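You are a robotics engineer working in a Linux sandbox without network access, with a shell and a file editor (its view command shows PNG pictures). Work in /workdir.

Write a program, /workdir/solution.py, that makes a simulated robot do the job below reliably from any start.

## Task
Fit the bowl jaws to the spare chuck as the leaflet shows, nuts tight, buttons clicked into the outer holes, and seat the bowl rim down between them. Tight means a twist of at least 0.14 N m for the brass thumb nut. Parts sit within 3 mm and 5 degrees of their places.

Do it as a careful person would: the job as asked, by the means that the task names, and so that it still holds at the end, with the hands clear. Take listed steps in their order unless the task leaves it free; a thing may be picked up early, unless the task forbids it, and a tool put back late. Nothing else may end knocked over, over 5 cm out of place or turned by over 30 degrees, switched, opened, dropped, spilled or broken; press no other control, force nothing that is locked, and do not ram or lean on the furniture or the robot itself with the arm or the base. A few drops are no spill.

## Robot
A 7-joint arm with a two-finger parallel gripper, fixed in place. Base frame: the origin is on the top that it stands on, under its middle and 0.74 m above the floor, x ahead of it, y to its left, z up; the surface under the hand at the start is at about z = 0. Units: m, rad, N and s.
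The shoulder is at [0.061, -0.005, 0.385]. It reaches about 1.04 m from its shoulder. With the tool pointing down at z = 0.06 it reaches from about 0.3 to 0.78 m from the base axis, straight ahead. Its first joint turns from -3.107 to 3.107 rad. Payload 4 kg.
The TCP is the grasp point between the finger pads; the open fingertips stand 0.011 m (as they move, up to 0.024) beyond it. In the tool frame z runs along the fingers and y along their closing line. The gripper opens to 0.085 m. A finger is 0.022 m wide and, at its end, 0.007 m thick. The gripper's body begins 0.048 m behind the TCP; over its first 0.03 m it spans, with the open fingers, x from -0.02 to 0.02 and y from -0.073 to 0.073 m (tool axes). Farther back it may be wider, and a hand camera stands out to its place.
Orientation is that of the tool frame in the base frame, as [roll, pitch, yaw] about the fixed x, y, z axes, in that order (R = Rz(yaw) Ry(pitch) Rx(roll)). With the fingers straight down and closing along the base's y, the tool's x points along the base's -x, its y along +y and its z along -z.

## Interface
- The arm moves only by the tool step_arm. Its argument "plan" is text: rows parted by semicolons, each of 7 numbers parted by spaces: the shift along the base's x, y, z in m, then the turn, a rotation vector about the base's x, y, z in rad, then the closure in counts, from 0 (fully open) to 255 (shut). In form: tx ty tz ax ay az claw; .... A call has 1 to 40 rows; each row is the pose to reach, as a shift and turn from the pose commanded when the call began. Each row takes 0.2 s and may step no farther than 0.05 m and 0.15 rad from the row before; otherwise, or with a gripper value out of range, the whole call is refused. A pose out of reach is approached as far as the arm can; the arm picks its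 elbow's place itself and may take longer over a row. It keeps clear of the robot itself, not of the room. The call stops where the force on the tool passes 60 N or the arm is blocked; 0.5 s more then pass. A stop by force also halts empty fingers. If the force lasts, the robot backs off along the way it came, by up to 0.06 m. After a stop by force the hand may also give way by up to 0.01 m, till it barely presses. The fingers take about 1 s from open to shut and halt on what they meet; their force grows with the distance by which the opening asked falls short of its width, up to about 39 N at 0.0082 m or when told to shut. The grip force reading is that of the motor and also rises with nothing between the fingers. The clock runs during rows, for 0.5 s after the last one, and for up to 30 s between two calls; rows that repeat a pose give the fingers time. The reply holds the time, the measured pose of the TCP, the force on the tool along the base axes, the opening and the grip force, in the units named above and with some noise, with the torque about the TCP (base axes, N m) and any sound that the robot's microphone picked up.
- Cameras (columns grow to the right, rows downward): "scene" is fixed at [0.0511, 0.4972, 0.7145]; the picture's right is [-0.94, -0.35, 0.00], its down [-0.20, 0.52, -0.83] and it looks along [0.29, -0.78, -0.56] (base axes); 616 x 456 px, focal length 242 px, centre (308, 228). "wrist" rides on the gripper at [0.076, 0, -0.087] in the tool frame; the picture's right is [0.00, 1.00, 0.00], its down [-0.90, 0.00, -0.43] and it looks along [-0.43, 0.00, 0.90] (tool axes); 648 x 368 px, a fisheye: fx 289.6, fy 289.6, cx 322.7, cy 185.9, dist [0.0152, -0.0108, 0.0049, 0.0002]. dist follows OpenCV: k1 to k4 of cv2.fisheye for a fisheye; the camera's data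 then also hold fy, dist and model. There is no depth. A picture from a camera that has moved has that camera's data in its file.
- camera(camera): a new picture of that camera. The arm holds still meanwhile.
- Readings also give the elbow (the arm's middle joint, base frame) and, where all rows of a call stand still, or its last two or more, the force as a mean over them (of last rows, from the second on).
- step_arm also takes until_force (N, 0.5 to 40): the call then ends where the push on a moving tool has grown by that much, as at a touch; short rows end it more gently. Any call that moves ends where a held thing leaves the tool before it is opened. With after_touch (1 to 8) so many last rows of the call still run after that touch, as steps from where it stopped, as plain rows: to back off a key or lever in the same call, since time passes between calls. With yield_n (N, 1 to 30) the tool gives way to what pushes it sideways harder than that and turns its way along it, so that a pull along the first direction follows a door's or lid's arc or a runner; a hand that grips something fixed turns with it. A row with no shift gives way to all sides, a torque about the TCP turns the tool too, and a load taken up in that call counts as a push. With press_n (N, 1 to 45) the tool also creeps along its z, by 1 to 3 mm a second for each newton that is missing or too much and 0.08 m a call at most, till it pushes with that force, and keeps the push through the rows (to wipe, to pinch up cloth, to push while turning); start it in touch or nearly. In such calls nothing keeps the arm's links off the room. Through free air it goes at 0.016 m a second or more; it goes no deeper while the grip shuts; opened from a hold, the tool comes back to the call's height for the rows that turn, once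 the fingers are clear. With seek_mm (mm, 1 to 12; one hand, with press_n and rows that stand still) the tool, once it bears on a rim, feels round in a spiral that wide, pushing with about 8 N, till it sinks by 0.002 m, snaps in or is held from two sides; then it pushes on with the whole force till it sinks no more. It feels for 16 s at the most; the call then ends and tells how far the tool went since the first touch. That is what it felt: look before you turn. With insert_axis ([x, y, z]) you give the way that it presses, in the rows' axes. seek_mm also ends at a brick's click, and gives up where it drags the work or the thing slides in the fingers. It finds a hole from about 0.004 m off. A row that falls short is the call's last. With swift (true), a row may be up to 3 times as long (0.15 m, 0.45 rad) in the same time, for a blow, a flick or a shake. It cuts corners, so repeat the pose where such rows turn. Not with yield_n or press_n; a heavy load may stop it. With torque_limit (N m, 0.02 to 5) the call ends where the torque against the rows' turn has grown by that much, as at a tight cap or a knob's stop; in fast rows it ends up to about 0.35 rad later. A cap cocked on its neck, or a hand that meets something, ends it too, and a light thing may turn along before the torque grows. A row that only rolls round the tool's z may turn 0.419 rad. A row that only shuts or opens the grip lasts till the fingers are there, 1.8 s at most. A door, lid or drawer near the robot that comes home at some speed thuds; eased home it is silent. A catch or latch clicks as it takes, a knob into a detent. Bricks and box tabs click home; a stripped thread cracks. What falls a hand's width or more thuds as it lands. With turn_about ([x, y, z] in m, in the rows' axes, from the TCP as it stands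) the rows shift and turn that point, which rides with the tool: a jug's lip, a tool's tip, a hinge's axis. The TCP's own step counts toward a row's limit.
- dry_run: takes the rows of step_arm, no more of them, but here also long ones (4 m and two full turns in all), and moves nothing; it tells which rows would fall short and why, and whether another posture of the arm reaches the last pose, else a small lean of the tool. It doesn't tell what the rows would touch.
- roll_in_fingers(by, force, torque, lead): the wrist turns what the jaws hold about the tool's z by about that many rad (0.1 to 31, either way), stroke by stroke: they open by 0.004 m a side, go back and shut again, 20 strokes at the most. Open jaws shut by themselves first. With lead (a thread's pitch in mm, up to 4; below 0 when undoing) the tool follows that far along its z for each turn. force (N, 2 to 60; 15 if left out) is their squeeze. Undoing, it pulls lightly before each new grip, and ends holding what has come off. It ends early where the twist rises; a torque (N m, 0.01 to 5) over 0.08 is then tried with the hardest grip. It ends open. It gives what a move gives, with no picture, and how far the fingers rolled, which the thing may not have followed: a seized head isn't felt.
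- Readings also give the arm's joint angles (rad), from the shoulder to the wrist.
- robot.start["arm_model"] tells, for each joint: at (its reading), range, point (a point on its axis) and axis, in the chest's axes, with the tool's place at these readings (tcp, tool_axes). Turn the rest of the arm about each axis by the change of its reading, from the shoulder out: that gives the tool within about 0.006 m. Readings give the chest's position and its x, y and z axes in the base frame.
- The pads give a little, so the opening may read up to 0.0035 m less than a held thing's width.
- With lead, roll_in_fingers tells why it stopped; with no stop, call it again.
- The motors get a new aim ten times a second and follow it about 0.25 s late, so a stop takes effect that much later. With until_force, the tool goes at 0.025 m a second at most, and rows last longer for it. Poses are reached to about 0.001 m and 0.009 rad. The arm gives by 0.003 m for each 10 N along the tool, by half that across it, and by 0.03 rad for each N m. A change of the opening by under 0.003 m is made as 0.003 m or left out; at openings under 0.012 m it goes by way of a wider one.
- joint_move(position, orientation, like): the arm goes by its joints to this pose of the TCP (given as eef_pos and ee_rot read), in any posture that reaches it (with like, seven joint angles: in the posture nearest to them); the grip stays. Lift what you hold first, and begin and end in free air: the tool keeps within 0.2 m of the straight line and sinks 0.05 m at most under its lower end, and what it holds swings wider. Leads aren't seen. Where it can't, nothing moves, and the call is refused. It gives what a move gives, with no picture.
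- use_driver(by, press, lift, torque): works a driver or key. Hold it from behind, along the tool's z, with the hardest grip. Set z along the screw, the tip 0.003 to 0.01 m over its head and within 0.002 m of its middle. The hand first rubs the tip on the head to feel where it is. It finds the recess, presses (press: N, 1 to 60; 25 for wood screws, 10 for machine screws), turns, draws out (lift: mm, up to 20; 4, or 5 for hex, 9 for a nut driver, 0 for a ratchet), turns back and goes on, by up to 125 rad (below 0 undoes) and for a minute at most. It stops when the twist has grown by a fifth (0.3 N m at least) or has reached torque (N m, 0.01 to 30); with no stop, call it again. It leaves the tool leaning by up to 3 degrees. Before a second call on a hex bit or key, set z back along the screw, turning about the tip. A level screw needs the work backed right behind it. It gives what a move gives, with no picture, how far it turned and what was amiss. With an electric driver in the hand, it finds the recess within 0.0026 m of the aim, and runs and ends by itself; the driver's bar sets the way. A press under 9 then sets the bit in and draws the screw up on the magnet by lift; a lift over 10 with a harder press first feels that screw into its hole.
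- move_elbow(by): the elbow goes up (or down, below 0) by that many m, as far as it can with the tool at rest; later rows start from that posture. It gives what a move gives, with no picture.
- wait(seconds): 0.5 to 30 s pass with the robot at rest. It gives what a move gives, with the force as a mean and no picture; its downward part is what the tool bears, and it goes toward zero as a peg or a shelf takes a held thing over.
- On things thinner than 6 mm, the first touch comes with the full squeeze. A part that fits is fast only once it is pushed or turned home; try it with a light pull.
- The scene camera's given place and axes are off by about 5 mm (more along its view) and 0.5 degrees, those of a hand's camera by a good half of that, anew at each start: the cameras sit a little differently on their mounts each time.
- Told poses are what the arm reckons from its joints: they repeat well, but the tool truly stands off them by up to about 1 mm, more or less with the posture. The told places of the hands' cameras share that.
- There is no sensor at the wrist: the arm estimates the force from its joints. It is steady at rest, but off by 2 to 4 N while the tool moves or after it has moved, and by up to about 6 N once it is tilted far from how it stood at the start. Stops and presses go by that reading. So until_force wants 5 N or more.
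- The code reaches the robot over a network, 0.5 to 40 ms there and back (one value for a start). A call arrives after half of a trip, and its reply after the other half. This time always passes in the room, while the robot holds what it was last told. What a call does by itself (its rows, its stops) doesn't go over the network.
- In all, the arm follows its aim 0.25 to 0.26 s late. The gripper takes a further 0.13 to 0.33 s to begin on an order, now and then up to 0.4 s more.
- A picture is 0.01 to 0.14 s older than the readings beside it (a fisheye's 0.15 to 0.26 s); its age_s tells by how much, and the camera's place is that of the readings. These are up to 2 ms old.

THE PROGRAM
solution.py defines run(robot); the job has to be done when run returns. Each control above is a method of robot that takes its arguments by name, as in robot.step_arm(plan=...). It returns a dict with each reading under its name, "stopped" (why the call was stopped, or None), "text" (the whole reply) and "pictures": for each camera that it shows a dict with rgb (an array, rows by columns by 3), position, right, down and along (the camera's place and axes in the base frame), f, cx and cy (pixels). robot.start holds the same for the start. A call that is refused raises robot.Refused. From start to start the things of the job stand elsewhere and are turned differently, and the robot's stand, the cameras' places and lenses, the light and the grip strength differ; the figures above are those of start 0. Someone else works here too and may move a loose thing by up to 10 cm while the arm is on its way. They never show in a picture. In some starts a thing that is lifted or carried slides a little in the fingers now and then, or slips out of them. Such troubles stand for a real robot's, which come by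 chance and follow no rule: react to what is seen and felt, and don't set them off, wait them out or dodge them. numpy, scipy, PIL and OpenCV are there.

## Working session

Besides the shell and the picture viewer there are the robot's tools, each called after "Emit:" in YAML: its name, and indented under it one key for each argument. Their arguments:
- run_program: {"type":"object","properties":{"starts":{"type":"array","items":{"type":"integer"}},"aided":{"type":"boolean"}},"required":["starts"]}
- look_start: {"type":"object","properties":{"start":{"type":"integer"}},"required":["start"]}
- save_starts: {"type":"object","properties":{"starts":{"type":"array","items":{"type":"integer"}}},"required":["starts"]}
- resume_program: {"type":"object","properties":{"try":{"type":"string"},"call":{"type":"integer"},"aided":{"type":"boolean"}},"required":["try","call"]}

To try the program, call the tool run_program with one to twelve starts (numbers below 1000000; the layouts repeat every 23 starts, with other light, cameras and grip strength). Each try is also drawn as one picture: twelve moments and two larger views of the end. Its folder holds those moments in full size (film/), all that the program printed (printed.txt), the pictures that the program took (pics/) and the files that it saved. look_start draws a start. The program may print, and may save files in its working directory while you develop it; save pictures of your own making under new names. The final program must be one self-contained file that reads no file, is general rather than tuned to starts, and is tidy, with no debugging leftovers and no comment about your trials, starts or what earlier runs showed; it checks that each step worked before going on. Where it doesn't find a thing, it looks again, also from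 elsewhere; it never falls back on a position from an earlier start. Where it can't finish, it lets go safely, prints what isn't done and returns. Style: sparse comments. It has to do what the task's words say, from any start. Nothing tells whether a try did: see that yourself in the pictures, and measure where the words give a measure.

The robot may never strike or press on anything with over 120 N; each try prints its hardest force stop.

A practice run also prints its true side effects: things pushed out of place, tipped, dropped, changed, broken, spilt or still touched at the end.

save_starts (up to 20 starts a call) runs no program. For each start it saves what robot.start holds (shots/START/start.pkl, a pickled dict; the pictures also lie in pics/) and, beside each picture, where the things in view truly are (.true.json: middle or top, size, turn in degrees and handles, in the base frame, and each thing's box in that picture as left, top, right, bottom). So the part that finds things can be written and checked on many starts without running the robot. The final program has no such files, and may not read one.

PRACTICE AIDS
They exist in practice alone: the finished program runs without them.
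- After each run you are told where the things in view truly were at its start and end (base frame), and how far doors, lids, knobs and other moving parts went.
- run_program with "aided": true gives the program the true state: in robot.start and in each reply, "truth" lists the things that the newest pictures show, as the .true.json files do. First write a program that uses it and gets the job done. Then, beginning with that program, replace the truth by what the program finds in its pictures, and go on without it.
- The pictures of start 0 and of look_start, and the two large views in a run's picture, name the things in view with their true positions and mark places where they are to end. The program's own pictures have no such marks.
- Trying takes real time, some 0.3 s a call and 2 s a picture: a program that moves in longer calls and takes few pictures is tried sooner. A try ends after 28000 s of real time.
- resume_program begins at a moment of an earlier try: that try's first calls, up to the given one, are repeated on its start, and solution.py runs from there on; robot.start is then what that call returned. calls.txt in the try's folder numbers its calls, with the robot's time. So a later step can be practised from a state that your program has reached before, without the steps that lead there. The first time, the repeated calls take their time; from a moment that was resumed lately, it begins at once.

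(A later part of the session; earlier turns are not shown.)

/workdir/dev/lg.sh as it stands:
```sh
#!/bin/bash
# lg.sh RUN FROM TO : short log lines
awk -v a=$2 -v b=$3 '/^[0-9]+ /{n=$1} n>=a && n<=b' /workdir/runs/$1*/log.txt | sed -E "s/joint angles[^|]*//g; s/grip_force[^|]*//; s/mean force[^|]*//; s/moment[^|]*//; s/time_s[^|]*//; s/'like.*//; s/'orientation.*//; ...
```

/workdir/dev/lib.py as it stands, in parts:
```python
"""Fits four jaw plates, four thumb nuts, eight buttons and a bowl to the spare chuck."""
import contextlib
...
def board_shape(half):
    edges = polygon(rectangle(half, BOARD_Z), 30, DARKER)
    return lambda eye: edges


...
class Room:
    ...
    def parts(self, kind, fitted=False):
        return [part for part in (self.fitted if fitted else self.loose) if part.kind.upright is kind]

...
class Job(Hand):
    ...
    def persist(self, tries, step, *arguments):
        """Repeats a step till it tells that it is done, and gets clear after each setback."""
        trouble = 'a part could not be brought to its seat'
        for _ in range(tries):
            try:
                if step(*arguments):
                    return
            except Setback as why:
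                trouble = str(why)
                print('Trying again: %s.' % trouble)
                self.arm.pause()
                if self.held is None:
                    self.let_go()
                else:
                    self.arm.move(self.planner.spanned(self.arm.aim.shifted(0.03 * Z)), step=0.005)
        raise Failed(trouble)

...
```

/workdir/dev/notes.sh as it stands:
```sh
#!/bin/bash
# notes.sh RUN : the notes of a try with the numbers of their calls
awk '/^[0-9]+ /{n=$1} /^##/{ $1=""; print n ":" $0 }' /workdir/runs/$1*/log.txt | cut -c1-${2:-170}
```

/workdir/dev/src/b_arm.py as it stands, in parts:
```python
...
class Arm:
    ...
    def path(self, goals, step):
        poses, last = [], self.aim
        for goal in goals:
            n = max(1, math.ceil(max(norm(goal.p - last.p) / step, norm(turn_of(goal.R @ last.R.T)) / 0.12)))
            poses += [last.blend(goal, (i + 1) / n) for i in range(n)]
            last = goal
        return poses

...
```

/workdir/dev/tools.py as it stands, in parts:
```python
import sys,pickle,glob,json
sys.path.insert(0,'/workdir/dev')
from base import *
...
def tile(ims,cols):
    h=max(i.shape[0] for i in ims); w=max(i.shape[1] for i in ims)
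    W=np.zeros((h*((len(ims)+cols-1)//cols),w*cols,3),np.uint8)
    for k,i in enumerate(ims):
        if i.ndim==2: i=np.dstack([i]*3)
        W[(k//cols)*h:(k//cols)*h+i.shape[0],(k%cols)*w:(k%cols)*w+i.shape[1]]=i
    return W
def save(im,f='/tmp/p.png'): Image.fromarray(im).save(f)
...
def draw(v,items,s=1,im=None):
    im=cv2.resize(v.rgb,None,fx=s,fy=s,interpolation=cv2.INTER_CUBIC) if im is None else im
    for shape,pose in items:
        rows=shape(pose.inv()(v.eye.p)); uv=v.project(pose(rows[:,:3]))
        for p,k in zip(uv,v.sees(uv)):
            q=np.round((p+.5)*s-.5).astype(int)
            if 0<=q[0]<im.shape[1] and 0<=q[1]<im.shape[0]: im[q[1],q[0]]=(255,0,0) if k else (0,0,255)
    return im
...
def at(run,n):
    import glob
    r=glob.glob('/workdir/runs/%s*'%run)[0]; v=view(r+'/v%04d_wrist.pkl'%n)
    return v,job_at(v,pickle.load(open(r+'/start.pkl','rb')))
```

```bash
cd /workdir/dev; ./notes.sh 027_start149 110 | grep -v -E 'sight|offer|feel|lower|confirm|cal ' | sed 's/jaw plate/P/; s/Trying again/T/' | awk '!/search/||!p{print} {p=/search/}' | head -40 | tr '\n' ';'; echo; ./lg.sh 027_start149 102 106 200;  ./lg.sh 027_start149 185 189 200; cat > /tmp/a.py <<'E'
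import sys,glob; sys.path.insert(0,'/workdir/dev')
from tools import *
ims=[]
fs=sorted(glob.glob('/workdir/runs/027_start149/v*pkl')); ns=[int(f[-14:-10]) for f in fs]
for n in (max(n for n in ns if n<106),max(n for n in ns if n<189),max(n for n in ns if n<205), ns[-1]):
    v,j=at('027_start149',n)
    it=[(L.plate_shape,p.pose) for p in j.room.parts(L.PLATE)]+[(L.board_shape(L.JAW_BOARD),j.room.boards[L.JAW_BOARD])]
    im=draw(v,it); cv2.putText(im,str(n),(5,20),0,.7,(255,0,0),2); ims.append(im)
save(tile(ims,2))
E
python3 /tmp/a.py
```

```text
31: search [3, 4];40: found [4, 4, 8, 1] True;47: located P [ 0.5848 -0.2601 0.0283] 0.2484 134.9206;47: grip 0.0585 0.0 0.0 True;75: grip 0.0585 0.0 0.0 True;103: grip 0.0585 0.0 0.45 True;106: T: the fingers met something beside a P.;116: grip 0.0585 5.0 0.1745 True;144: grip 0.0585 0.0 0.45 True;147: T: the fingers met something beside a P.;157: grip 0.0585 0.0 0.45 True;160: T: the fingers met something beside a P.;170: grip 0.0585 0.0 0.45 True;173: T: the fingers met something beside a P.;183: grip 0.0585 0.0 0.45 True;189: T: the fingers did not take the P.;196: search [1];203: nudge [-1.978 19.9019 0. ] [ 0.2418 0.2418 -0.9397];213: search [1];220: nudge [19.1482 5.7746 0. ] [ 0. 0. -1.];230: search [1];237: nudge [-1.0528 19.9723 0. ] [ 0.2962 0.171 -0.9397];249: search [1];256: nudge [19.3373 5.1056 0. ] [ 0. 0. -1.];266: search [1];273: nudge [-0.6961 19.9879 0. ] [ 0.2962 0.171 -0.9397];285: search [1];292: nudge [19.3533 5.0449 0. ] [ 0. 0. -1.];302: search [1];309: nudge [-0.2981 19.9978 0. ] [ 0.2962 0.171 -0.9397];321: search [1];328: nudge [19.5323 4.2999 0. ] [ 0. 0. -1.];338: search [1];345: nudge [ 0.5525 19.9924 0. ] [ 0.2962 0.171 -0.9397];357: search [1];364: nudge [19.5809 4.0731 0. ] [ 0. 0. -1.];374: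 search [1];381: nudge [ 1.0005 20.2124 0. ] [ 0.2962 0.171 -0.9397];393: search [1];400: nudge [-2.9164 19.7862 0. ] [ 0.2418 0.2418 -0.9397];
103 camera wrist
## grip 0.0585 0.0 0.45 True
104 step_arm {'rows': (3, ' 0 0 0 0 0 0 49')} -> p: [0.5961, -0.4069, 0.0506] ee_rot: [-3.141, 0.004, -0.677] F: [-0.4, 0.9, 1.8] g: 0.0696 
105 step_arm {'rows': (3, ' 0.0002 0.0000 -0.0050 0 0 0.0008 49')} -> p: [0.5963, -0.4071, 0.0459] ee_rot: [-3.141, 0.004, -0.677] F: [-0.3, 2.0, 1.0] g: 0.0696 
106 step_arm {'until_force': 8, 'rows': (6, ' 0 0 -0.0220 0 0 0 49')} -> p: [0.5964, -0.4077, 0.0294] ee_rot: [-3.14, 0.004, -0.676] F: [-1.2, 0.9, 2.6] g: 0.0696 stopped in row 6: the force on the to
## Trying again: the fingers met something beside a jaw plate.
185 step_arm {'rows': (3, ' 0.0001 0.0002 -0.0050 0 0 -0.0013 49')} -> p: [0.5959, -0.4071, 0.0458] ee_rot: [3.138, 0.0, -0.676] F: [0.4, 2.0, 1.7] g: 0.0696 
186 step_arm {'until_force': 8, 'rows': (6, ' 0 0 -0.0220 0 0 0 49')} -> p: [0.5964, -0.4077, 0.0289] ee_rot: [-3.134, -0.003, -0.67] F: [-2.0, 1.6, 8.3] g: 0.07 
187 step_arm {'rows': (2, ' -0.0003 0.0005 -0.0035 0 0 0 49')} -> p: [0.5974, -0.4065, 0.0284] ee_rot: [-3.128, -0.005, -0.669] F: [-2.2, 2.6, 12.3] g: 0.0708 
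188 step_arm {'rows': (2, ' -0.0010 -0.0003 -0.0031 0 0 0 49')} -> p: [0.5983, -0.4056, 0.0277] ee_rot: [-3.121, -0.007, -0.667] F: [-2.8, 6.3, 15.5] g: 0.0716 
189 step_arm {'rows': (3, ' 0 0 0 0 0 0 255')} -> p: [0.5945, -0.4136, 0.0285] ee_rot: [3.133, -0.007, -0.681] F: [-3.1, 3.2, 5.9] g: 0.0176 stopped in row 3: the held thing left the tool
## Trying again: the fingers did not take the jaw plate.
```

View /tmp/p.png

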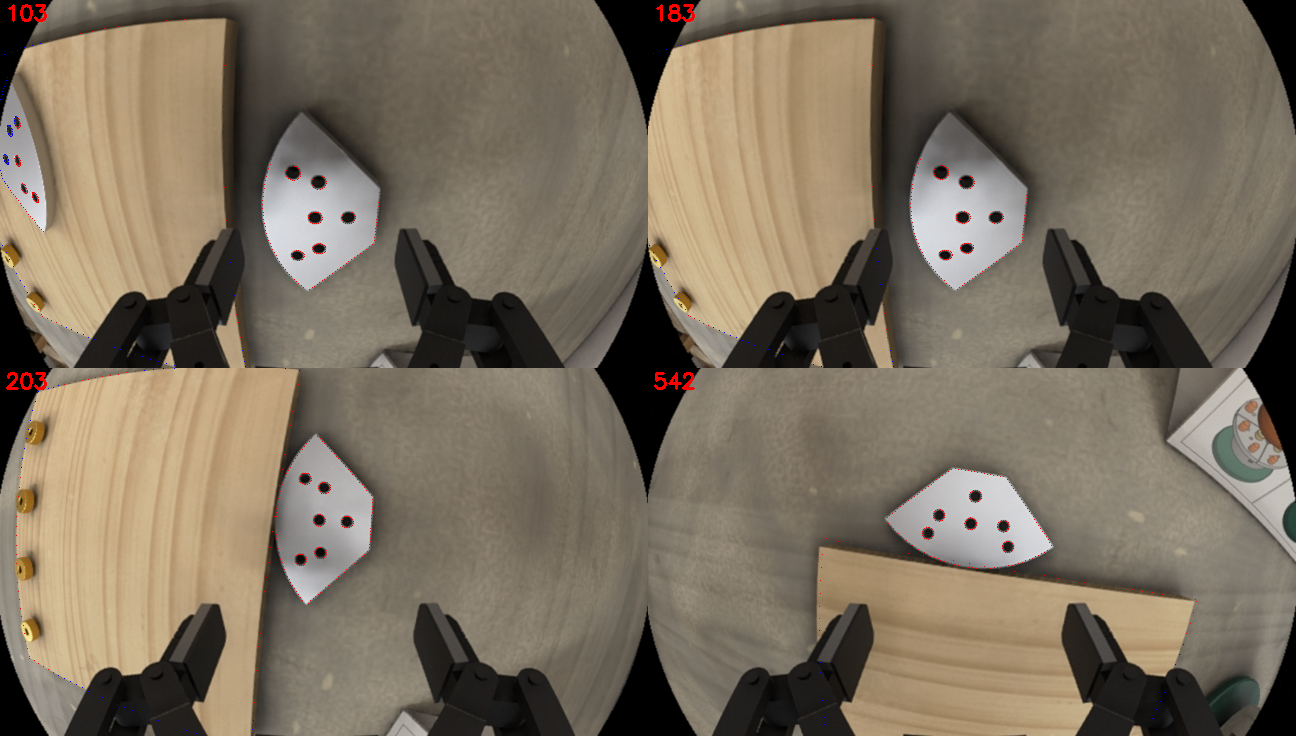

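```bash
cd /workdir/dev; ls; wc -l src/*; cat src/g_plan.py
```

```text
G0.pkl
arm0.py
ba.py
base.py
build.sh
devwrap.py
ed.py
ex1.py
ex10.py
ex11.py
ex12.py
ex13.py
ex2.py
ex3.py
ex4.py
ex5.py
ex6.py
ex7.py
ex8.py
ex9.py
exlib.py
expick.py
lg.sh
lib.py
lib_old.py
n1.py
n10.py
n11.py
n12.py
n2.py
n3.py
n4.py
n5.py
n6.py
n7.py
n8.py
n9.py
notes.sh
plates.pkl
q.py
rooms.pkl
s1.py
s2.py
s3.py
s4.py
s5.py
s6.py
s7.py
src
src_022
survey.py
t1.py
t10.py
t11.py
t12.py
t13.py
t2.py
t3.py
t4.py
t5.py
t6.py
t7.py
t8.py
t9.py
tools.py
  127 src/a_geom.py
  151 src/b_arm.py
  220 src/c_view.py
  156 src/d_shapes.py
  193 src/e_find.py
   96 src/f_room.py
  215 src/g_plan.py
  231 src/h_hand.py
  302 src/i_job.py
 1691 total


class Grip:
    """A way to hold a part: the tool's pose in the part's frame.

    A square grip serves to fit the part. With any other it is put down again, turned by `tumble` to the lie `after`."""

    def __init__(self, kind, hold, lean, depth, aside=0.0, over=None):
        middle, angle, self.width = hold
        self.opening = self.width + kind.play
        corner = -FINGER / 2 * np.clip(lean / (35 * DEG), -1, 1)
        R = hand_axes(angle, lean)
        anchor = middle - (depth - (FINGER / 2 - abs(corner)) * abs(math.sin(lean))) * Z
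        self.tool = Pose(anchor - R @ [corner + aside, 0, tip_length(self.width)], R)
        self.square = kind.upright is kind and (kind is not PLATE or abs(lean) < 23 * DEG)
        self.useful = self.square or over is not None
        self.after, self.tumble = kind, Pose((0, 0, 0))
        if over is not None:
            self.after = kind.upright.lies[kind.upright.lies.index(kind) - 1]
            self.tumble = Pose(self.after.centre, turn(math.pi / 2 * Y) @ yawed(-over)) @ Pose(-kind.centre)
        self.cost = (2 * abs(lean) + 2.5 * max(-lean, 0) + 150 * (kind.depths[0] - depth) + 300 * abs(aside)
                     + (0 if self.useful else 1 if kind is PLATE else 4))


def grips_of(kind):
    leans = np.arange(-30, 41 if kind.upright is kind is not PLATE else 66, 5) * DEG
    grips = [Grip(kind, *choice) for choice in itertools.product(kind.holds, leans, kind.depths)]
    if kind is not PLATE:
        grips += [Grip(kind, hold, 0, kind.depths[0], aside * MM) for hold in kind.holds for aside in (-7, -4, 4, 7)]
    for (way, extent), lean in itertools.product(kind.tumbles, np.array([-35, -30, 50, 55, 60, 65]) * DEG):
        hold = ((extent - FINGER * math.cos(lean)) * toward(way), way + (lean < 0) * math.pi, kind.holds[0][2])
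        grips += [Grip(kind, hold, lean, depth, over=way) for depth in kind.depths]
    return sorted(grips, key=lambda grip: grip.cost)


GRIPS = {lie: grips_of(lie) for kind in KINDS for lie in kind.lies}
# Where a plate can be pushed round: the place on its rim, the way of the push and the sense of the turn.
PUSHES = [(np.array([s * x, y, 0]), unit([s * dx, dy, 0]), s * sense) for s in (-1, 1)
          for x, y, dx, dy, sense in ((0.044, 0.046, -1, 1, 1), (0.044, 0.063, -0.57, -0.82, -1))]


def cheapest(options):
    """What goes with the least cost among (cost, choice) pairs, or None."""
    return min(options, key=lambda option: option[0], default=(0, None))[1]


def way_out(part):
    return part.pose.R[:, 2] if part.pose.tilt < 45 * DEG else Z


class Planner:
    """Chooses poses and paths that the arm can reach and that touch nothing."""

    def __init__(self, arm, room):
        self.arm, self.room, self.kin = arm, room, arm.kin

    def effort(self, pose, spheres, clearance, margin):
        """What it costs to go to a pose; None where it is out of reach or too tight."""
        if not self.kin.in_span(pose):
            return None
        room = clearance(pose, spheres)
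        q = self.kin.posture(pose) if room > margin else None
        if q is None or clearance(*self.room.forearm(q)) < 0:
            return None
        return (0.05 * np.abs(q - self.arm.q).max() + 100 * max(2.5 * MM - room, 0)
                + max(abs(q[6]) - 2.4, 0) + abs(q[2]))

    def approachable(self, pose, way, spheres, clearance, margin):
        steps = [pose.shifted(way * d) for d in (0.008, 0.018, 0.035)]
        return (all(self.kin.in_span(p) and clearance(p, spheres) > margin for p in steps)
                and self.kin.posture(steps[-1]) is not None)

    def grip(self, part, margin=0.6 * MM, like=None):
        """The cost of the best grip for a loose part, and that grip. `like` is a tool pose to keep near."""
        clearance, best = self.room.gauge(part), (math.inf, None)
        for grip in GRIPS[part.kind]:
            if grip.cost > best[0]:
                break
            pose = part.pose @ grip.tool
            cost = grip.cost + (2 * norm(turn_of(pose.R @ like.R.T)) if like and grip.square else 0)
            if cost > best[0] or not self.kin.in_span(pose):
                continue
            wide = hand_points(grip.opening)
            effort = self.effort(pose, np.vstack([wide, hand_points(grip.width)]), clearance, margin)
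            if effort is None or cost + effort > best[0]:
                continue
            if part.kind is PLATE and grip.square and self.seating(PLATE, grip, grip.tool.inv(), part) is None:
                effort += 1.0
            if cost + effort < best[0] and self.approachable(pose, way_out(part), wide, clearance, margin):
                best = (cost + effort, grip)
        return best

    def push(self, plate):
        """A push with shut fingers that turns a plate's length along the arm's reach: start, stroke and way out."""
        out, normal, options = toward(self.kin.azimuth(plate.middle)), plate.pose.R[:, 2], []
        skew, far = heading(out) - heading(plate.pose.R[:, 0]), apart(plate.middle, self.kin.shoulder)
        beside, clear_of_all, spheres = self.room.gauge(plate), self.room.gauge(), hand_points(0.0)
        for (point, way, sense), side, lean in itertools.product(PUSHES, range(0, 360, 15), range(-20, 61, 10)):
            R, way = hand_axes(side * DEG, lean * DEG), plate.pose.R @ way
            overhang = -R[:, 2] @ way + 0.25 * abs(R[:, 1] @ way)
            if overhang > 0.6 or (far < 0.25 and way @ out < -0.3):
                continue
            tips = spheres[spheres[:, 3] == 0, :3] @ R.T
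            lowest = np.min(tips @ normal)
            tips = tips[tips @ normal < lowest + 7 * MM]
            front = tips[tips @ way > np.max(tips @ way) - 2 * MM].mean(0)
            start = Pose(plate.pose(point) - front + normal * (front @ normal - lowest - 7 * MM) - 8 * MM * way, R)
            angle = (sense * skew) % math.pi
            stroke = way * (8 * MM + np.clip(angle / DEG, 12, 30) * MM)
            cost = self.effort(start, spheres, clear_of_all, MM)
            on_the_way = (self.effort(start.shifted(s * stroke), spheres, beside, MM) for s in (0.5, 1))
            if cost is None or None in on_the_way:
                continue
            cost += angle + 1.5 * max(overhang, 0) + 0.5 * abs(lean * DEG) + 0.3 * (way @ out) * np.sign(far - 0.5)
            options += [(cost + n, (start, stroke, up)) for n, up in enumerate((way_out(plate), Z, -R[:, 2]))
                        if self.approachable(start, up, spheres, clear_of_all, MM)]
        return cheapest(options)

    def seats(self, kind):
        """The places that are still free for this kind."""
        room = self.room
        if kind is PLATE:
            seats = [room.seat(k) for k in range(4)]
        elif kind is NUT:
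            seats = [Pose(room.seat(k)(HOLES[0] + NUT_H * Z)) for k in range(4)]
        elif kind is BUTTON:
            seats = [Pose(plate.pose(hole + BUTTON_H * Z)) for plate in room.parts(PLATE, True) for hole in HOLES[4:]]
        else:
            seats = [Pose(room.chuck((DECK_Z + BOWL_H) * Z))]
        taken = room.parts(kind, True)
        return [seat for seat in seats if all(apart(seat(kind.middle), part.middle) > 0.01 for part in taken)]

    def seating(self, kind, grip, held, without=None):
        """The free seat that is best reached with a part held so."""
        clearance, spheres, options = self.room.gauge(without), hand_points(grip.opening), []
        for seat, angle in itertools.product(self.seats(kind), [0] if kind is PLATE else range(0, 360, 15)):
            place = seat @ Pose((0, 0, 0), yawed(angle * DEG))
            pose = place @ held.inv()
            cost = self.effort(pose, spheres, clearance, 0.3 * MM)
            if cost is not None and self.kin.posture(pose.shifted(0.05 * Z)) is not None:
                options.append((cost + 0.3 * abs(wrap(heading(pose.R[:, 0]) - self.kin.azimuth(pose.p))), place))
        return cheapest(options)

    def parking(self, grip, held):
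        """A free place on a board from which the held part can be taken further: the part there and the tool's pose."""
        kind, options = grip.after, []
        for half, board in self.room.boards.items():
            xs, ys = (np.arange(kind.radius + 0.005 - h, h - kind.radius - 0.005, 0.02) for h in half)
            for x, y, angle in itertools.product(xs, ys, range(0, 360, 20)):
                spot = board([x, y, BOARD_Z + kind.heights[-1]])
                place = Pose(spot, yawed(angle * DEG)) @ Pose(-kind.middle)
                pose = place @ grip.tumble @ held.inv()
                cost = (norm(pose.p - self.arm.pose.p) + 0.05 * norm(turn_of(pose.R @ self.arm.pose.R.T))
                        + 2 * max(abs(apart(spot, self.kin.shoulder) - 0.48) - 0.15, 0))
                options.append((cost, place, pose))
        clearance, spheres = self.room.gauge(), hand_points(grip.opening)
        body = np.array([(a + b) / 2 for a, b in itertools.combinations_with_replacement(kind.hull, 2)])
        body = np.c_[body[:, :2], np.tile([0.0125 - kind.heights[-1], 0.012], (len(body), 1))]
        for _, place, pose in sorted(options, key=lambda option: option[0]):
            if (clearance(place, body) > 0 and self.effort(pose.shifted(6 * MM * Z), spheres, clearance, 0) is not None
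                    and self.approachable(pose, Z, spheres, clearance, 0)):
                again = self.grip(Part(kind, place))[1]
                if again and again.useful:
                    return Part(kind, place), pose
        return None

    def vantage(self, point, distance):
        """A pose from which the camera looks down on a point."""
        clearance, spheres, options = self.room.gauge(), hand_points(FULL_GAP), []
        spot = self.arm.mount(unit([0, -0.12, 1]) * distance)
        sight = np.c_[np.linspace(self.arm.mount.p, spot, 12)[:-4], np.full(8, 0.03)]
        for side, lean in itertools.product(np.arange(-4, 4) * math.pi / 4, np.arange(0, 1.3, 0.16)):
            R = hand_axes(self.kin.azimuth(point) + side, lean)
            pose = Pose(point - R @ spot, R)
            cost = self.effort(pose, spheres, clearance, 0.02)
            if cost is not None:
                hidden = max(-clearance(pose, sight), 0)
                options.append((cost + abs(lean - 0.32) + 0.03 * abs(side) + 30 * hidden, pose))
        return cheapest(options)

    def spanned(self, pose):
        """This pose, drawn in or out till the arm spans it."""
        out = toward(self.kin.azimuth(pose.p)) * (-1 if self.kin.span(pose) > 0.5 else 1)
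        poses = (pose.shifted(d * out) for d in np.arange(0, 0.25, 0.005))
        return next((p for p in poses if self.kin.in_span(p)), pose)

    def raised(self, pose, z):
        return pose if pose.p[2] >= z else self.spanned(Pose(at_height(pose.p, z), pose.R))

    def waypoint(self, goal):
        """A high and easy pose on the way to a goal."""
        side = self.kin.azimuth((self.arm.pose.p + goal.p) / 2)
        return Pose(at_height(self.kin.shoulder, 0.28) + 0.45 * toward(side), hand_axes(side))

    def route(self, goal, spheres):
        """The stops of the lowest clear way to a goal, by the joints."""
        clearance, best = self.room.gauge(), (-math.inf, None)
        start = self.arm.pose
        need = min(0.015, clearance(start, spheres) - MM, clearance(goal, spheres) - MM)
        for z in (0, 0.1, 0.13, 0.16, 0.19, 0.23, 0.28, 0.34):
            stops = [self.raised(p, z) for p in (start, goal) if p.p[2] < z] + [goal]
            postures = [self.arm.q] + [self.kin.posture(p) for p in stops]
            if any(q is None for q in postures):
                continue
            least = math.inf
            for a, b in zip(postures, postures[1:]):
                for q in np.linspace(a, b, 2 + int(np.abs(b - a).max() / 0.025))[1:]:
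                    pose, forearm = self.room.forearm(q)
                    least = min(least, clearance(pose, np.vstack([spheres, forearm])))
                    if least < min(need, best[0]):
                        break
            if least >= need:
                return stops
            best = max(best, (least, stops), key=lambda option: option[0])
        return best[1] if best[0] > 0.002 else None
```

```bash
cd /workdir/dev; cat src/h_hand.py; cat src/f_room.py
```

```text
class Hand:
    """Moves about the room, looks, and picks parts up and puts them down."""

    def __init__(self, robot):
        self.arm = Arm(robot)
        self.room = Room(self.arm.kin)
        self.planner = Planner(self.arm, self.room)
        self.kind = self.grip = self.held = None
        self.last_seen = None
        self.tried = []

    def spheres(self):
        hand = hand_points(round(self.arm.gap, 3))
        if self.held is None:
            return hand
        return np.vstack([hand, np.c_[self.held(self.kind.hull), np.zeros(len(self.kind.hull))]])

    def check(self):
        """Raises a setback if the last move lost the part or was stopped."""
        self.check_grip()
        if self.arm.stopped:
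            raise Setback('a move was stopped (%s)' % self.arm.stopped)

    def check_grip(self):
        if self.held is None:
            return
        self.last_seen = (self.arm.pose @ self.held)(self.kind.middle)
        if 'left the tool' in (self.arm.stopped or '') or self.arm.gap < 0.7 * self.grip.width:
            self.held = None
            raise Setback('the %s slipped out of the fingers' % self.kind.name)

    def follow(self, goal):
        stops = self.planner.route(goal, self.spheres())
        for stop in stops or ():
            if not self.arm.swing(stop):
                return False
            self.check()
        return stops is not None

    def travel(self, goal):
        if not self.follow(goal) and not (self.follow(self.planner.waypoint(goal)) and self.follow(goal)):
            raise Setback('there is no clear way')

    def move(self, goal, step=0.01, exact=False):
        self.arm.move(goal, step=step, rest=2)
        self.check()
        if exact:
            self.arm.settle(goal)
            self.check()

    def rise(self, d, step=0.01):
        self.move(self.planner.spanned(self.arm.aim.shifted(d)), step)

    def touch(self, d, step, force=6):
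        """Moves till something is felt, and tells whether it was."""
        free = self.arm.shift(d, step=step, until_force=force, rest=0)
        self.check_grip()
        return not free

    def look(self):
        self.arm.pause()
        self.check_grip()
        return self.arm.look()

    def view_of(self, point, distance):
        """A view of a point from about this far, or None."""
        for farther in (0, 0.04, 0.09):
            pose = self.planner.vantage(point, distance + farther)
            if pose:
                self.travel(pose)
                return self.look()
        return None

    def scan(self, view, centre, half, kinds=KINDS):
        """Notes the parts that a view shows near a place."""
        if self.room.leaflet:
            view.blank(self.room.leaflet(SHEET))
        found = []
        for kind in kinds:
            parts = find_parts(view, self.room, kind, centre, half)
            self.room.update(view, kind, parts)
            found += [part for part in parts if part in self.room.loose]
        return found

    def search(self, kinds, centre):
        """Looks at a place and then round it till no part of these kinds is missing. Tells whether none is."""
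        self.arm.grip(FULL_GAP)
        out = self.arm.kin.azimuth(centre)
        spots = [(centre, 0.3)] + [(centre + 0.14 * toward(out + a * DEG), 0.24) for a in (0, 90, 270, 180)]
        for spot, distance in spots:
            view = self.view_of(at_height(spot, BOARD_Z), distance)
            if view:
                self.scan(view, spot, distance * 0.8, kinds)
            note('search', [len(self.room.parts(k)) for k in kinds])
            if not any(self.room.missing(kind) for kind in kinds):
                return True
        return False

    def locate(self, part, grip):
        """Looks at a part from two places close by, and gives it anew."""
        views, kind = [], part.kind.upright
        tool = (part.pose @ grip.tool).shifted(-part.middle) if grip and grip.square else None
        for height in (0.075, 0.03):
            if tool:
                pose = self.planner.spanned(tool.shifted(part.middle + height * way_out(part)))
                self.move(pose, step=0.015) if views else self.travel(pose)
                view = self.look()
            else:
                view = self.view_of(part.middle, 0.14 + height * 1.2)
            found = self.scan(view, part.middle, 0.13) if view else []
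            near = [p for p in found if p.kind.upright is kind and apart(p.middle, part.middle) < 0.015]
            if not near:
                self.room.drop(part)
                self.last_seen = part.middle
                raise Setback('a %s is not where it was' % kind.name)
            views.append(view)
            part = near[0]
        better = part
        if kind is not PLATE:
            better = identify(views, self.room, kind.lies, part.centre)[0] or part
            note('located', kind.name, kind.lies.index(better.kind), better.middle)
        elif part.pose.tilt > 0:
            better = Part(kind, Fit(views, kind.shape, part.pose, FREE, (3, 2, 1.5, 1.5)).pose)
            note('located', kind.name, better.middle, better.pose.tilt / DEG, heading(better.pose.R[:, 0]) / DEG)
        self.room.drop(part)
        self.room.loose.append(better)
        return better

    def choose(self, kind):
        """The loose part to take next and a likely grip: any on the chuck first, those that gave trouble last."""
        options = []
        for part in self.room.parts(kind):
            cost, grip = self.planner.grip(part, -3 * MM)
            cost = min(cost, 8) - 10 * (apart(part.middle, self.room.chuck.p) < 0.1)
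            options.append((cost + 3 * sum(apart(p, part.middle) < 0.01 for p in self.tried), (part, grip)))
        return cheapest(options)

    def pick(self, kind):
        """Takes up a part. A plate that lies out of the fingers' reach is pushed round instead."""
        part, grip = self.choose(kind)
        self.tried.append(part.middle)
        self.arm.grip(max(grip.opening, 0.055) if grip else FULL_GAP)
        part = self.locate(part, grip)
        grip = self.planner.grip(part, like=self.arm.pose)[1]
        if grip is None and kind is PLATE:
            return self.nudge(part)
        if grip is None:
            raise Setback('no grip on a %s is clear' % kind.name)
        note('grip', grip.width, math.acos(-grip.tool.R[2, 2]) / DEG * np.sign(grip.tool.R[2, 0]), grip.cost, grip.useful)
        pose, way = part.pose @ grip.tool, way_out(part)
        if norm(turn_of(pose.R @ self.arm.pose.R.T)) > 0.3 or not grip.square:
            self.arm.grip(grip.opening)
            self.travel(pose.shifted(0.035 * way))
        self.arm.grip(grip.opening)
        self.move(pose.shifted(0.022 * way), exact=True)
        if self.touch(-0.022 * way, 0.004, 8) and norm(self.arm.pose.p - pose.p) > 2 * MM:
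            raise Setback('the fingers met something beside a %s' % kind.name)
        self.arm.settle(pose)
        held = self.arm.pose.inv() @ part.pose
        self.arm.grip(0)
        self.room.drop(part)
        self.last_seen = part.middle
        if abs(self.arm.gap - grip.width) > 0.004:
            raise Setback('the fingers did not take the %s' % kind.name)
        self.kind, self.grip, self.held = part.kind, grip, held
        if kind is not PLATE and grip.square:
            self.held.p[1] = 0
        self.rise(0.012 * way, 0.004)
        self.rise(0.025 * Z)

    def nudge(self, plate):
        push = self.planner.push(plate)
        if push is None:
            raise Setback('a jaw plate can be neither gripped nor pushed')
        start, stroke, way = push
        note('nudge', stroke * 1000, start.R[:, 2])
        self.arm.grip(0)
        self.travel(start.shifted(0.035 * way))
        if not self.touch(-0.035 * way, 0.004, 8):
            self.touch(stroke, 0.004, 15)
            self.arm.shift(-4 * MM * unit(stroke), step=0.004)
        self.rise(0.035 * way)
        self.room.drop(plate)
        self.last_seen = plate.middle

    def feel(self, view):
        """Measures how the part sits in the fingers, where it may have slid."""
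        kind, pose, axes = self.kind, view.tool @ self.held, view.tool.R
        loose = [0.008, 0.004, 0.008, 0.1, 0.15, 0.1] if kind is PLATE else [0, 0.001, 0.004, 0, 0, 0]
        fit = Fit([view], kind.shape, pose, loose, (6, 4, 2.5, 1.5, 1.5) if kind is PLATE else (1.5, 1.5), axes)
        for slide in (0, 4, -4, 8, -8):
            other = Fit([view], kind.shape, pose.shifted(slide * MM * axes[:, 2]), loose, axes=axes)
            if other.match > fit.match + 0.15 and other.count > 0.7 * fit.count:
                fit = other
        seen = view.tool.inv() @ fit.pose
        note('feel %.2f %d' % (fit.match, fit.count), (seen(kind.middle) - self.held(kind.middle)) * 1000, turn_of(seen.R @ self.held.R.T) / DEG, self.arm.gap)
        if fit.match < 0.35:
            raise Setback('the %s does not sit square in the fingers' % kind.name)
        if kind is PLATE or abs(seen.p[2] - self.held.p[2]) > 1.2 * MM:
            self.held = seen

    def release(self, lift=0.03):
        self.held = None
        self.arm.grip(self.grip.opening)
        self.rise(lift * Z, 0.008)

    def park(self):
        """Puts the held part down on a free place."""
        parking = self.planner.parking(self.grip, self.held)
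        if parking is None:
            raise Setback('there is no free place for the %s' % self.kind.name)
        part, pose = parking
        note('park', part.middle, pose.R[:, 2])
        self.travel(pose.shifted(0.035 * Z))
        self.move(pose.shifted(0.014 * Z), exact=True)
        self.touch(-0.02 * Z, 0.002, 5)
        note('parked', (self.arm.pose.p - pose.p) * 1000, self.arm.force)
        self.room.loose.append(part)
        self.last_seen = None
        self.release()

    def let_go(self):
        """Lowers whatever is in the fingers till it rests, and leaves it."""
        arm = self.arm
        if arm.claw == 255 and arm.gap > 0.004:
            arm.shift(-arm.aim.p[2] * Z, step=0.004, until_force=6, rest=0)
        self.held = None
        arm.grip(max(arm.gap + 0.01, 0.03) if arm.claw == 255 else arm.gap)
        arm.move(self.planner.spanned(arm.aim.shifted(0.04 * Z)), step=0.01)


def box(low, high):
    return np.array(list(itertools.product(*zip(low, high))), float)


@functools.lru_cache(maxsize=64)
def hand_points(gap):
    """Spheres (place and radius) that cover the fingers and the hand, in the tool's frame."""
    h, t = gap / 2, tip_length(gap)
    pad = np.array([(0, 0), (3.5, 0), (7, 0), (0, 6), (8.5, 6), (0, 13), (11, 13), (0, 23), (14, 23), (0, 36),
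                    (14, 36)]) * MM
    link = np.array([(8, 44), (24, 44), (28, 60)]) * MM
    points = [[x * MM, s * (h + y), t - z, 0] for s in (-1, 1) for x in (-11, -5.5, 0, 5.5, 11) for y, z in pad]
    points += [[x, s * (h + y), t - z, 0.008] for s in (-1, 1) for x in (-0.013, 0.013) for y, z in link]
    points += [[0, s * y, -0.075, 0.024] for s in (-1, 1) for y in (0.02, 0.05)]
    points += [[0, 0, z, 0.046] for z in (-0.115, -0.16, -0.21, -0.26)] + [[-0.04, 0, -0.1, 0.024]]
    points += [[0.082, 0, -0.098, 0.024]] + [[0.057, y, -0.148, 0.026] for y in (-0.03, 0, 0.03)]
    return np.array(points)


class Room:
    """What stands on the bench, as convex solids."""

    def __init__(self, kin):
        self.kin = kin
        self.chuck = self.leaflet = None
        self.boards, self.pegs = {}, []
        self.loose, self.fitted = [], []
        foot = at_height(kin.shoulder, 0)
        self.stand = [np.array([[0, 0, 1.0, 0]]), solid(foot + box((-0.16, -0.13, 0.05), (0.075, 0.225, 0.1))),
                      solid(foot + turned_hull([(0.055, 0), (0.06, 0.43)]))]
        self.rebuild()

    def rebuild(self):
        self.fixed = self.stand + [solid(p + box((-0.003, -0.003, 0), (0.003, 0.003, 0.007))) for p in self.pegs]
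        self.fixed += [solid(pose(box((-x, -y, 0), (x, y, BOARD_Z)))) for (x, y), pose in self.boards.items()]
        if self.leaflet:
            self.fixed.append(solid(self.leaflet(np.vstack([SHEET, box((-0.21, 0, 0), (0.21, 0.195, 0.006))]))))
        if self.chuck:
            self.fixed += [solid(self.chuck(turned_hull(profile, 12))) for profile in
                           ([(0.07, 0), (0.07, 0.02)], [(0.059, 0), (0.059, SLIDE_Z)])]
            self.fixed += [solid(self.seat(k)(hole + box((-0.003, -0.003, -PLATE_T), (0.003, 0.003, top))))
                           for k in range(4) for hole, top in zip(HOLES, (STUD_Z - DECK_Z, 0))]

    def seat(self, k):
        return self.chuck @ Pose(DECK_Z * Z, yawed(k * math.pi / 2))

    def parts(self, kind, fitted=False):
        return [part for part in (self.fitted if fitted else self.loose) if part.kind.upright is kind]

    def missing(self, kind):
        return len(self.parts(kind) + self.parts(kind, True)) < kind.count

    def drop(self, part):
        self.loose = [other for other in self.loose if other is not part]

    def floor(self, p):
        """The height of the surface at this place."""
        if self.chuck and apart(p, self.chuck.p) < PLATE_OUT and len(self.parts(PLATE, True)) == 4:
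            return DECK_Z
        on_board = any(np.all(np.abs(pose.inv()(p)[:2]) < half) for half, pose in self.boards.items())
        return BOARD_Z if on_board else 0.0

    def rested(self, view, plate):
        """A plate's pose, made exact where it lies flat."""
        level = PLATE_T + (BOARD_Z if plate(PLATE_MID)[2] > PLATE_T + BOARD_Z / 2 else 0)
        if plate.tilt < 7 * DEG and abs(plate(PLATE_MID)[2] - level) < 0.006:
            fit = Fit([view], plate_shape, laid_flat(view, plate, level), LEVEL, (2, 1.5, 1.5))
            if fit.match > Fit([view], plate_shape, plate, FREE, (1.5,)).match - 0.1:
                return fit.pose
        return plate

    def gauge(self, without=None):
        """A function that tells how far spheres are from everything but one part."""
        solids = self.fixed + [part.solid for part in self.loose + self.fitted if part is not without]
        planes, starts = np.vstack(solids), np.cumsum([0] + [len(s) for s in solids[:-1]])

        def clearance(pose, spheres):
            outside = np.maximum.reduceat(pose(spheres[:, :3]) @ planes[:, :3].T + planes[:, 3], starts, axis=1)
            return float(np.min(outside.min(1) - spheres[:, 3]))
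        return clearance

    def forearm(self, q):
        """The tool's pose at these joint angles, and spheres round the forearm in its frame."""
        pose, joints, _ = self.kin.forward(q)
        return pose, np.c_[pose.inv()(np.linspace(joints[3], joints[5], 6)), np.full(6, 0.06)]

    def update(self, view, kind, found):
        """Takes in the parts that a view shows."""
        fitted, near = self.parts(kind, True), min(kind.radius * 1.6, 0.04)
        found = [part for part in found if all(norm(part.middle - other.middle) > 0.008 for other in fitted)]
        old = [part for part in self.parts(kind) if all(apart(part.middle, new.middle) > near for new in found)]
        old.sort(key=lambda part: view.sees(view.project(part.pose(part.kind.hull))).mean())
        self.loose = [part for part in self.loose if part.kind.upright is not kind]
        self.loose += (found + old)[:kind.count - len(fitted)]
```

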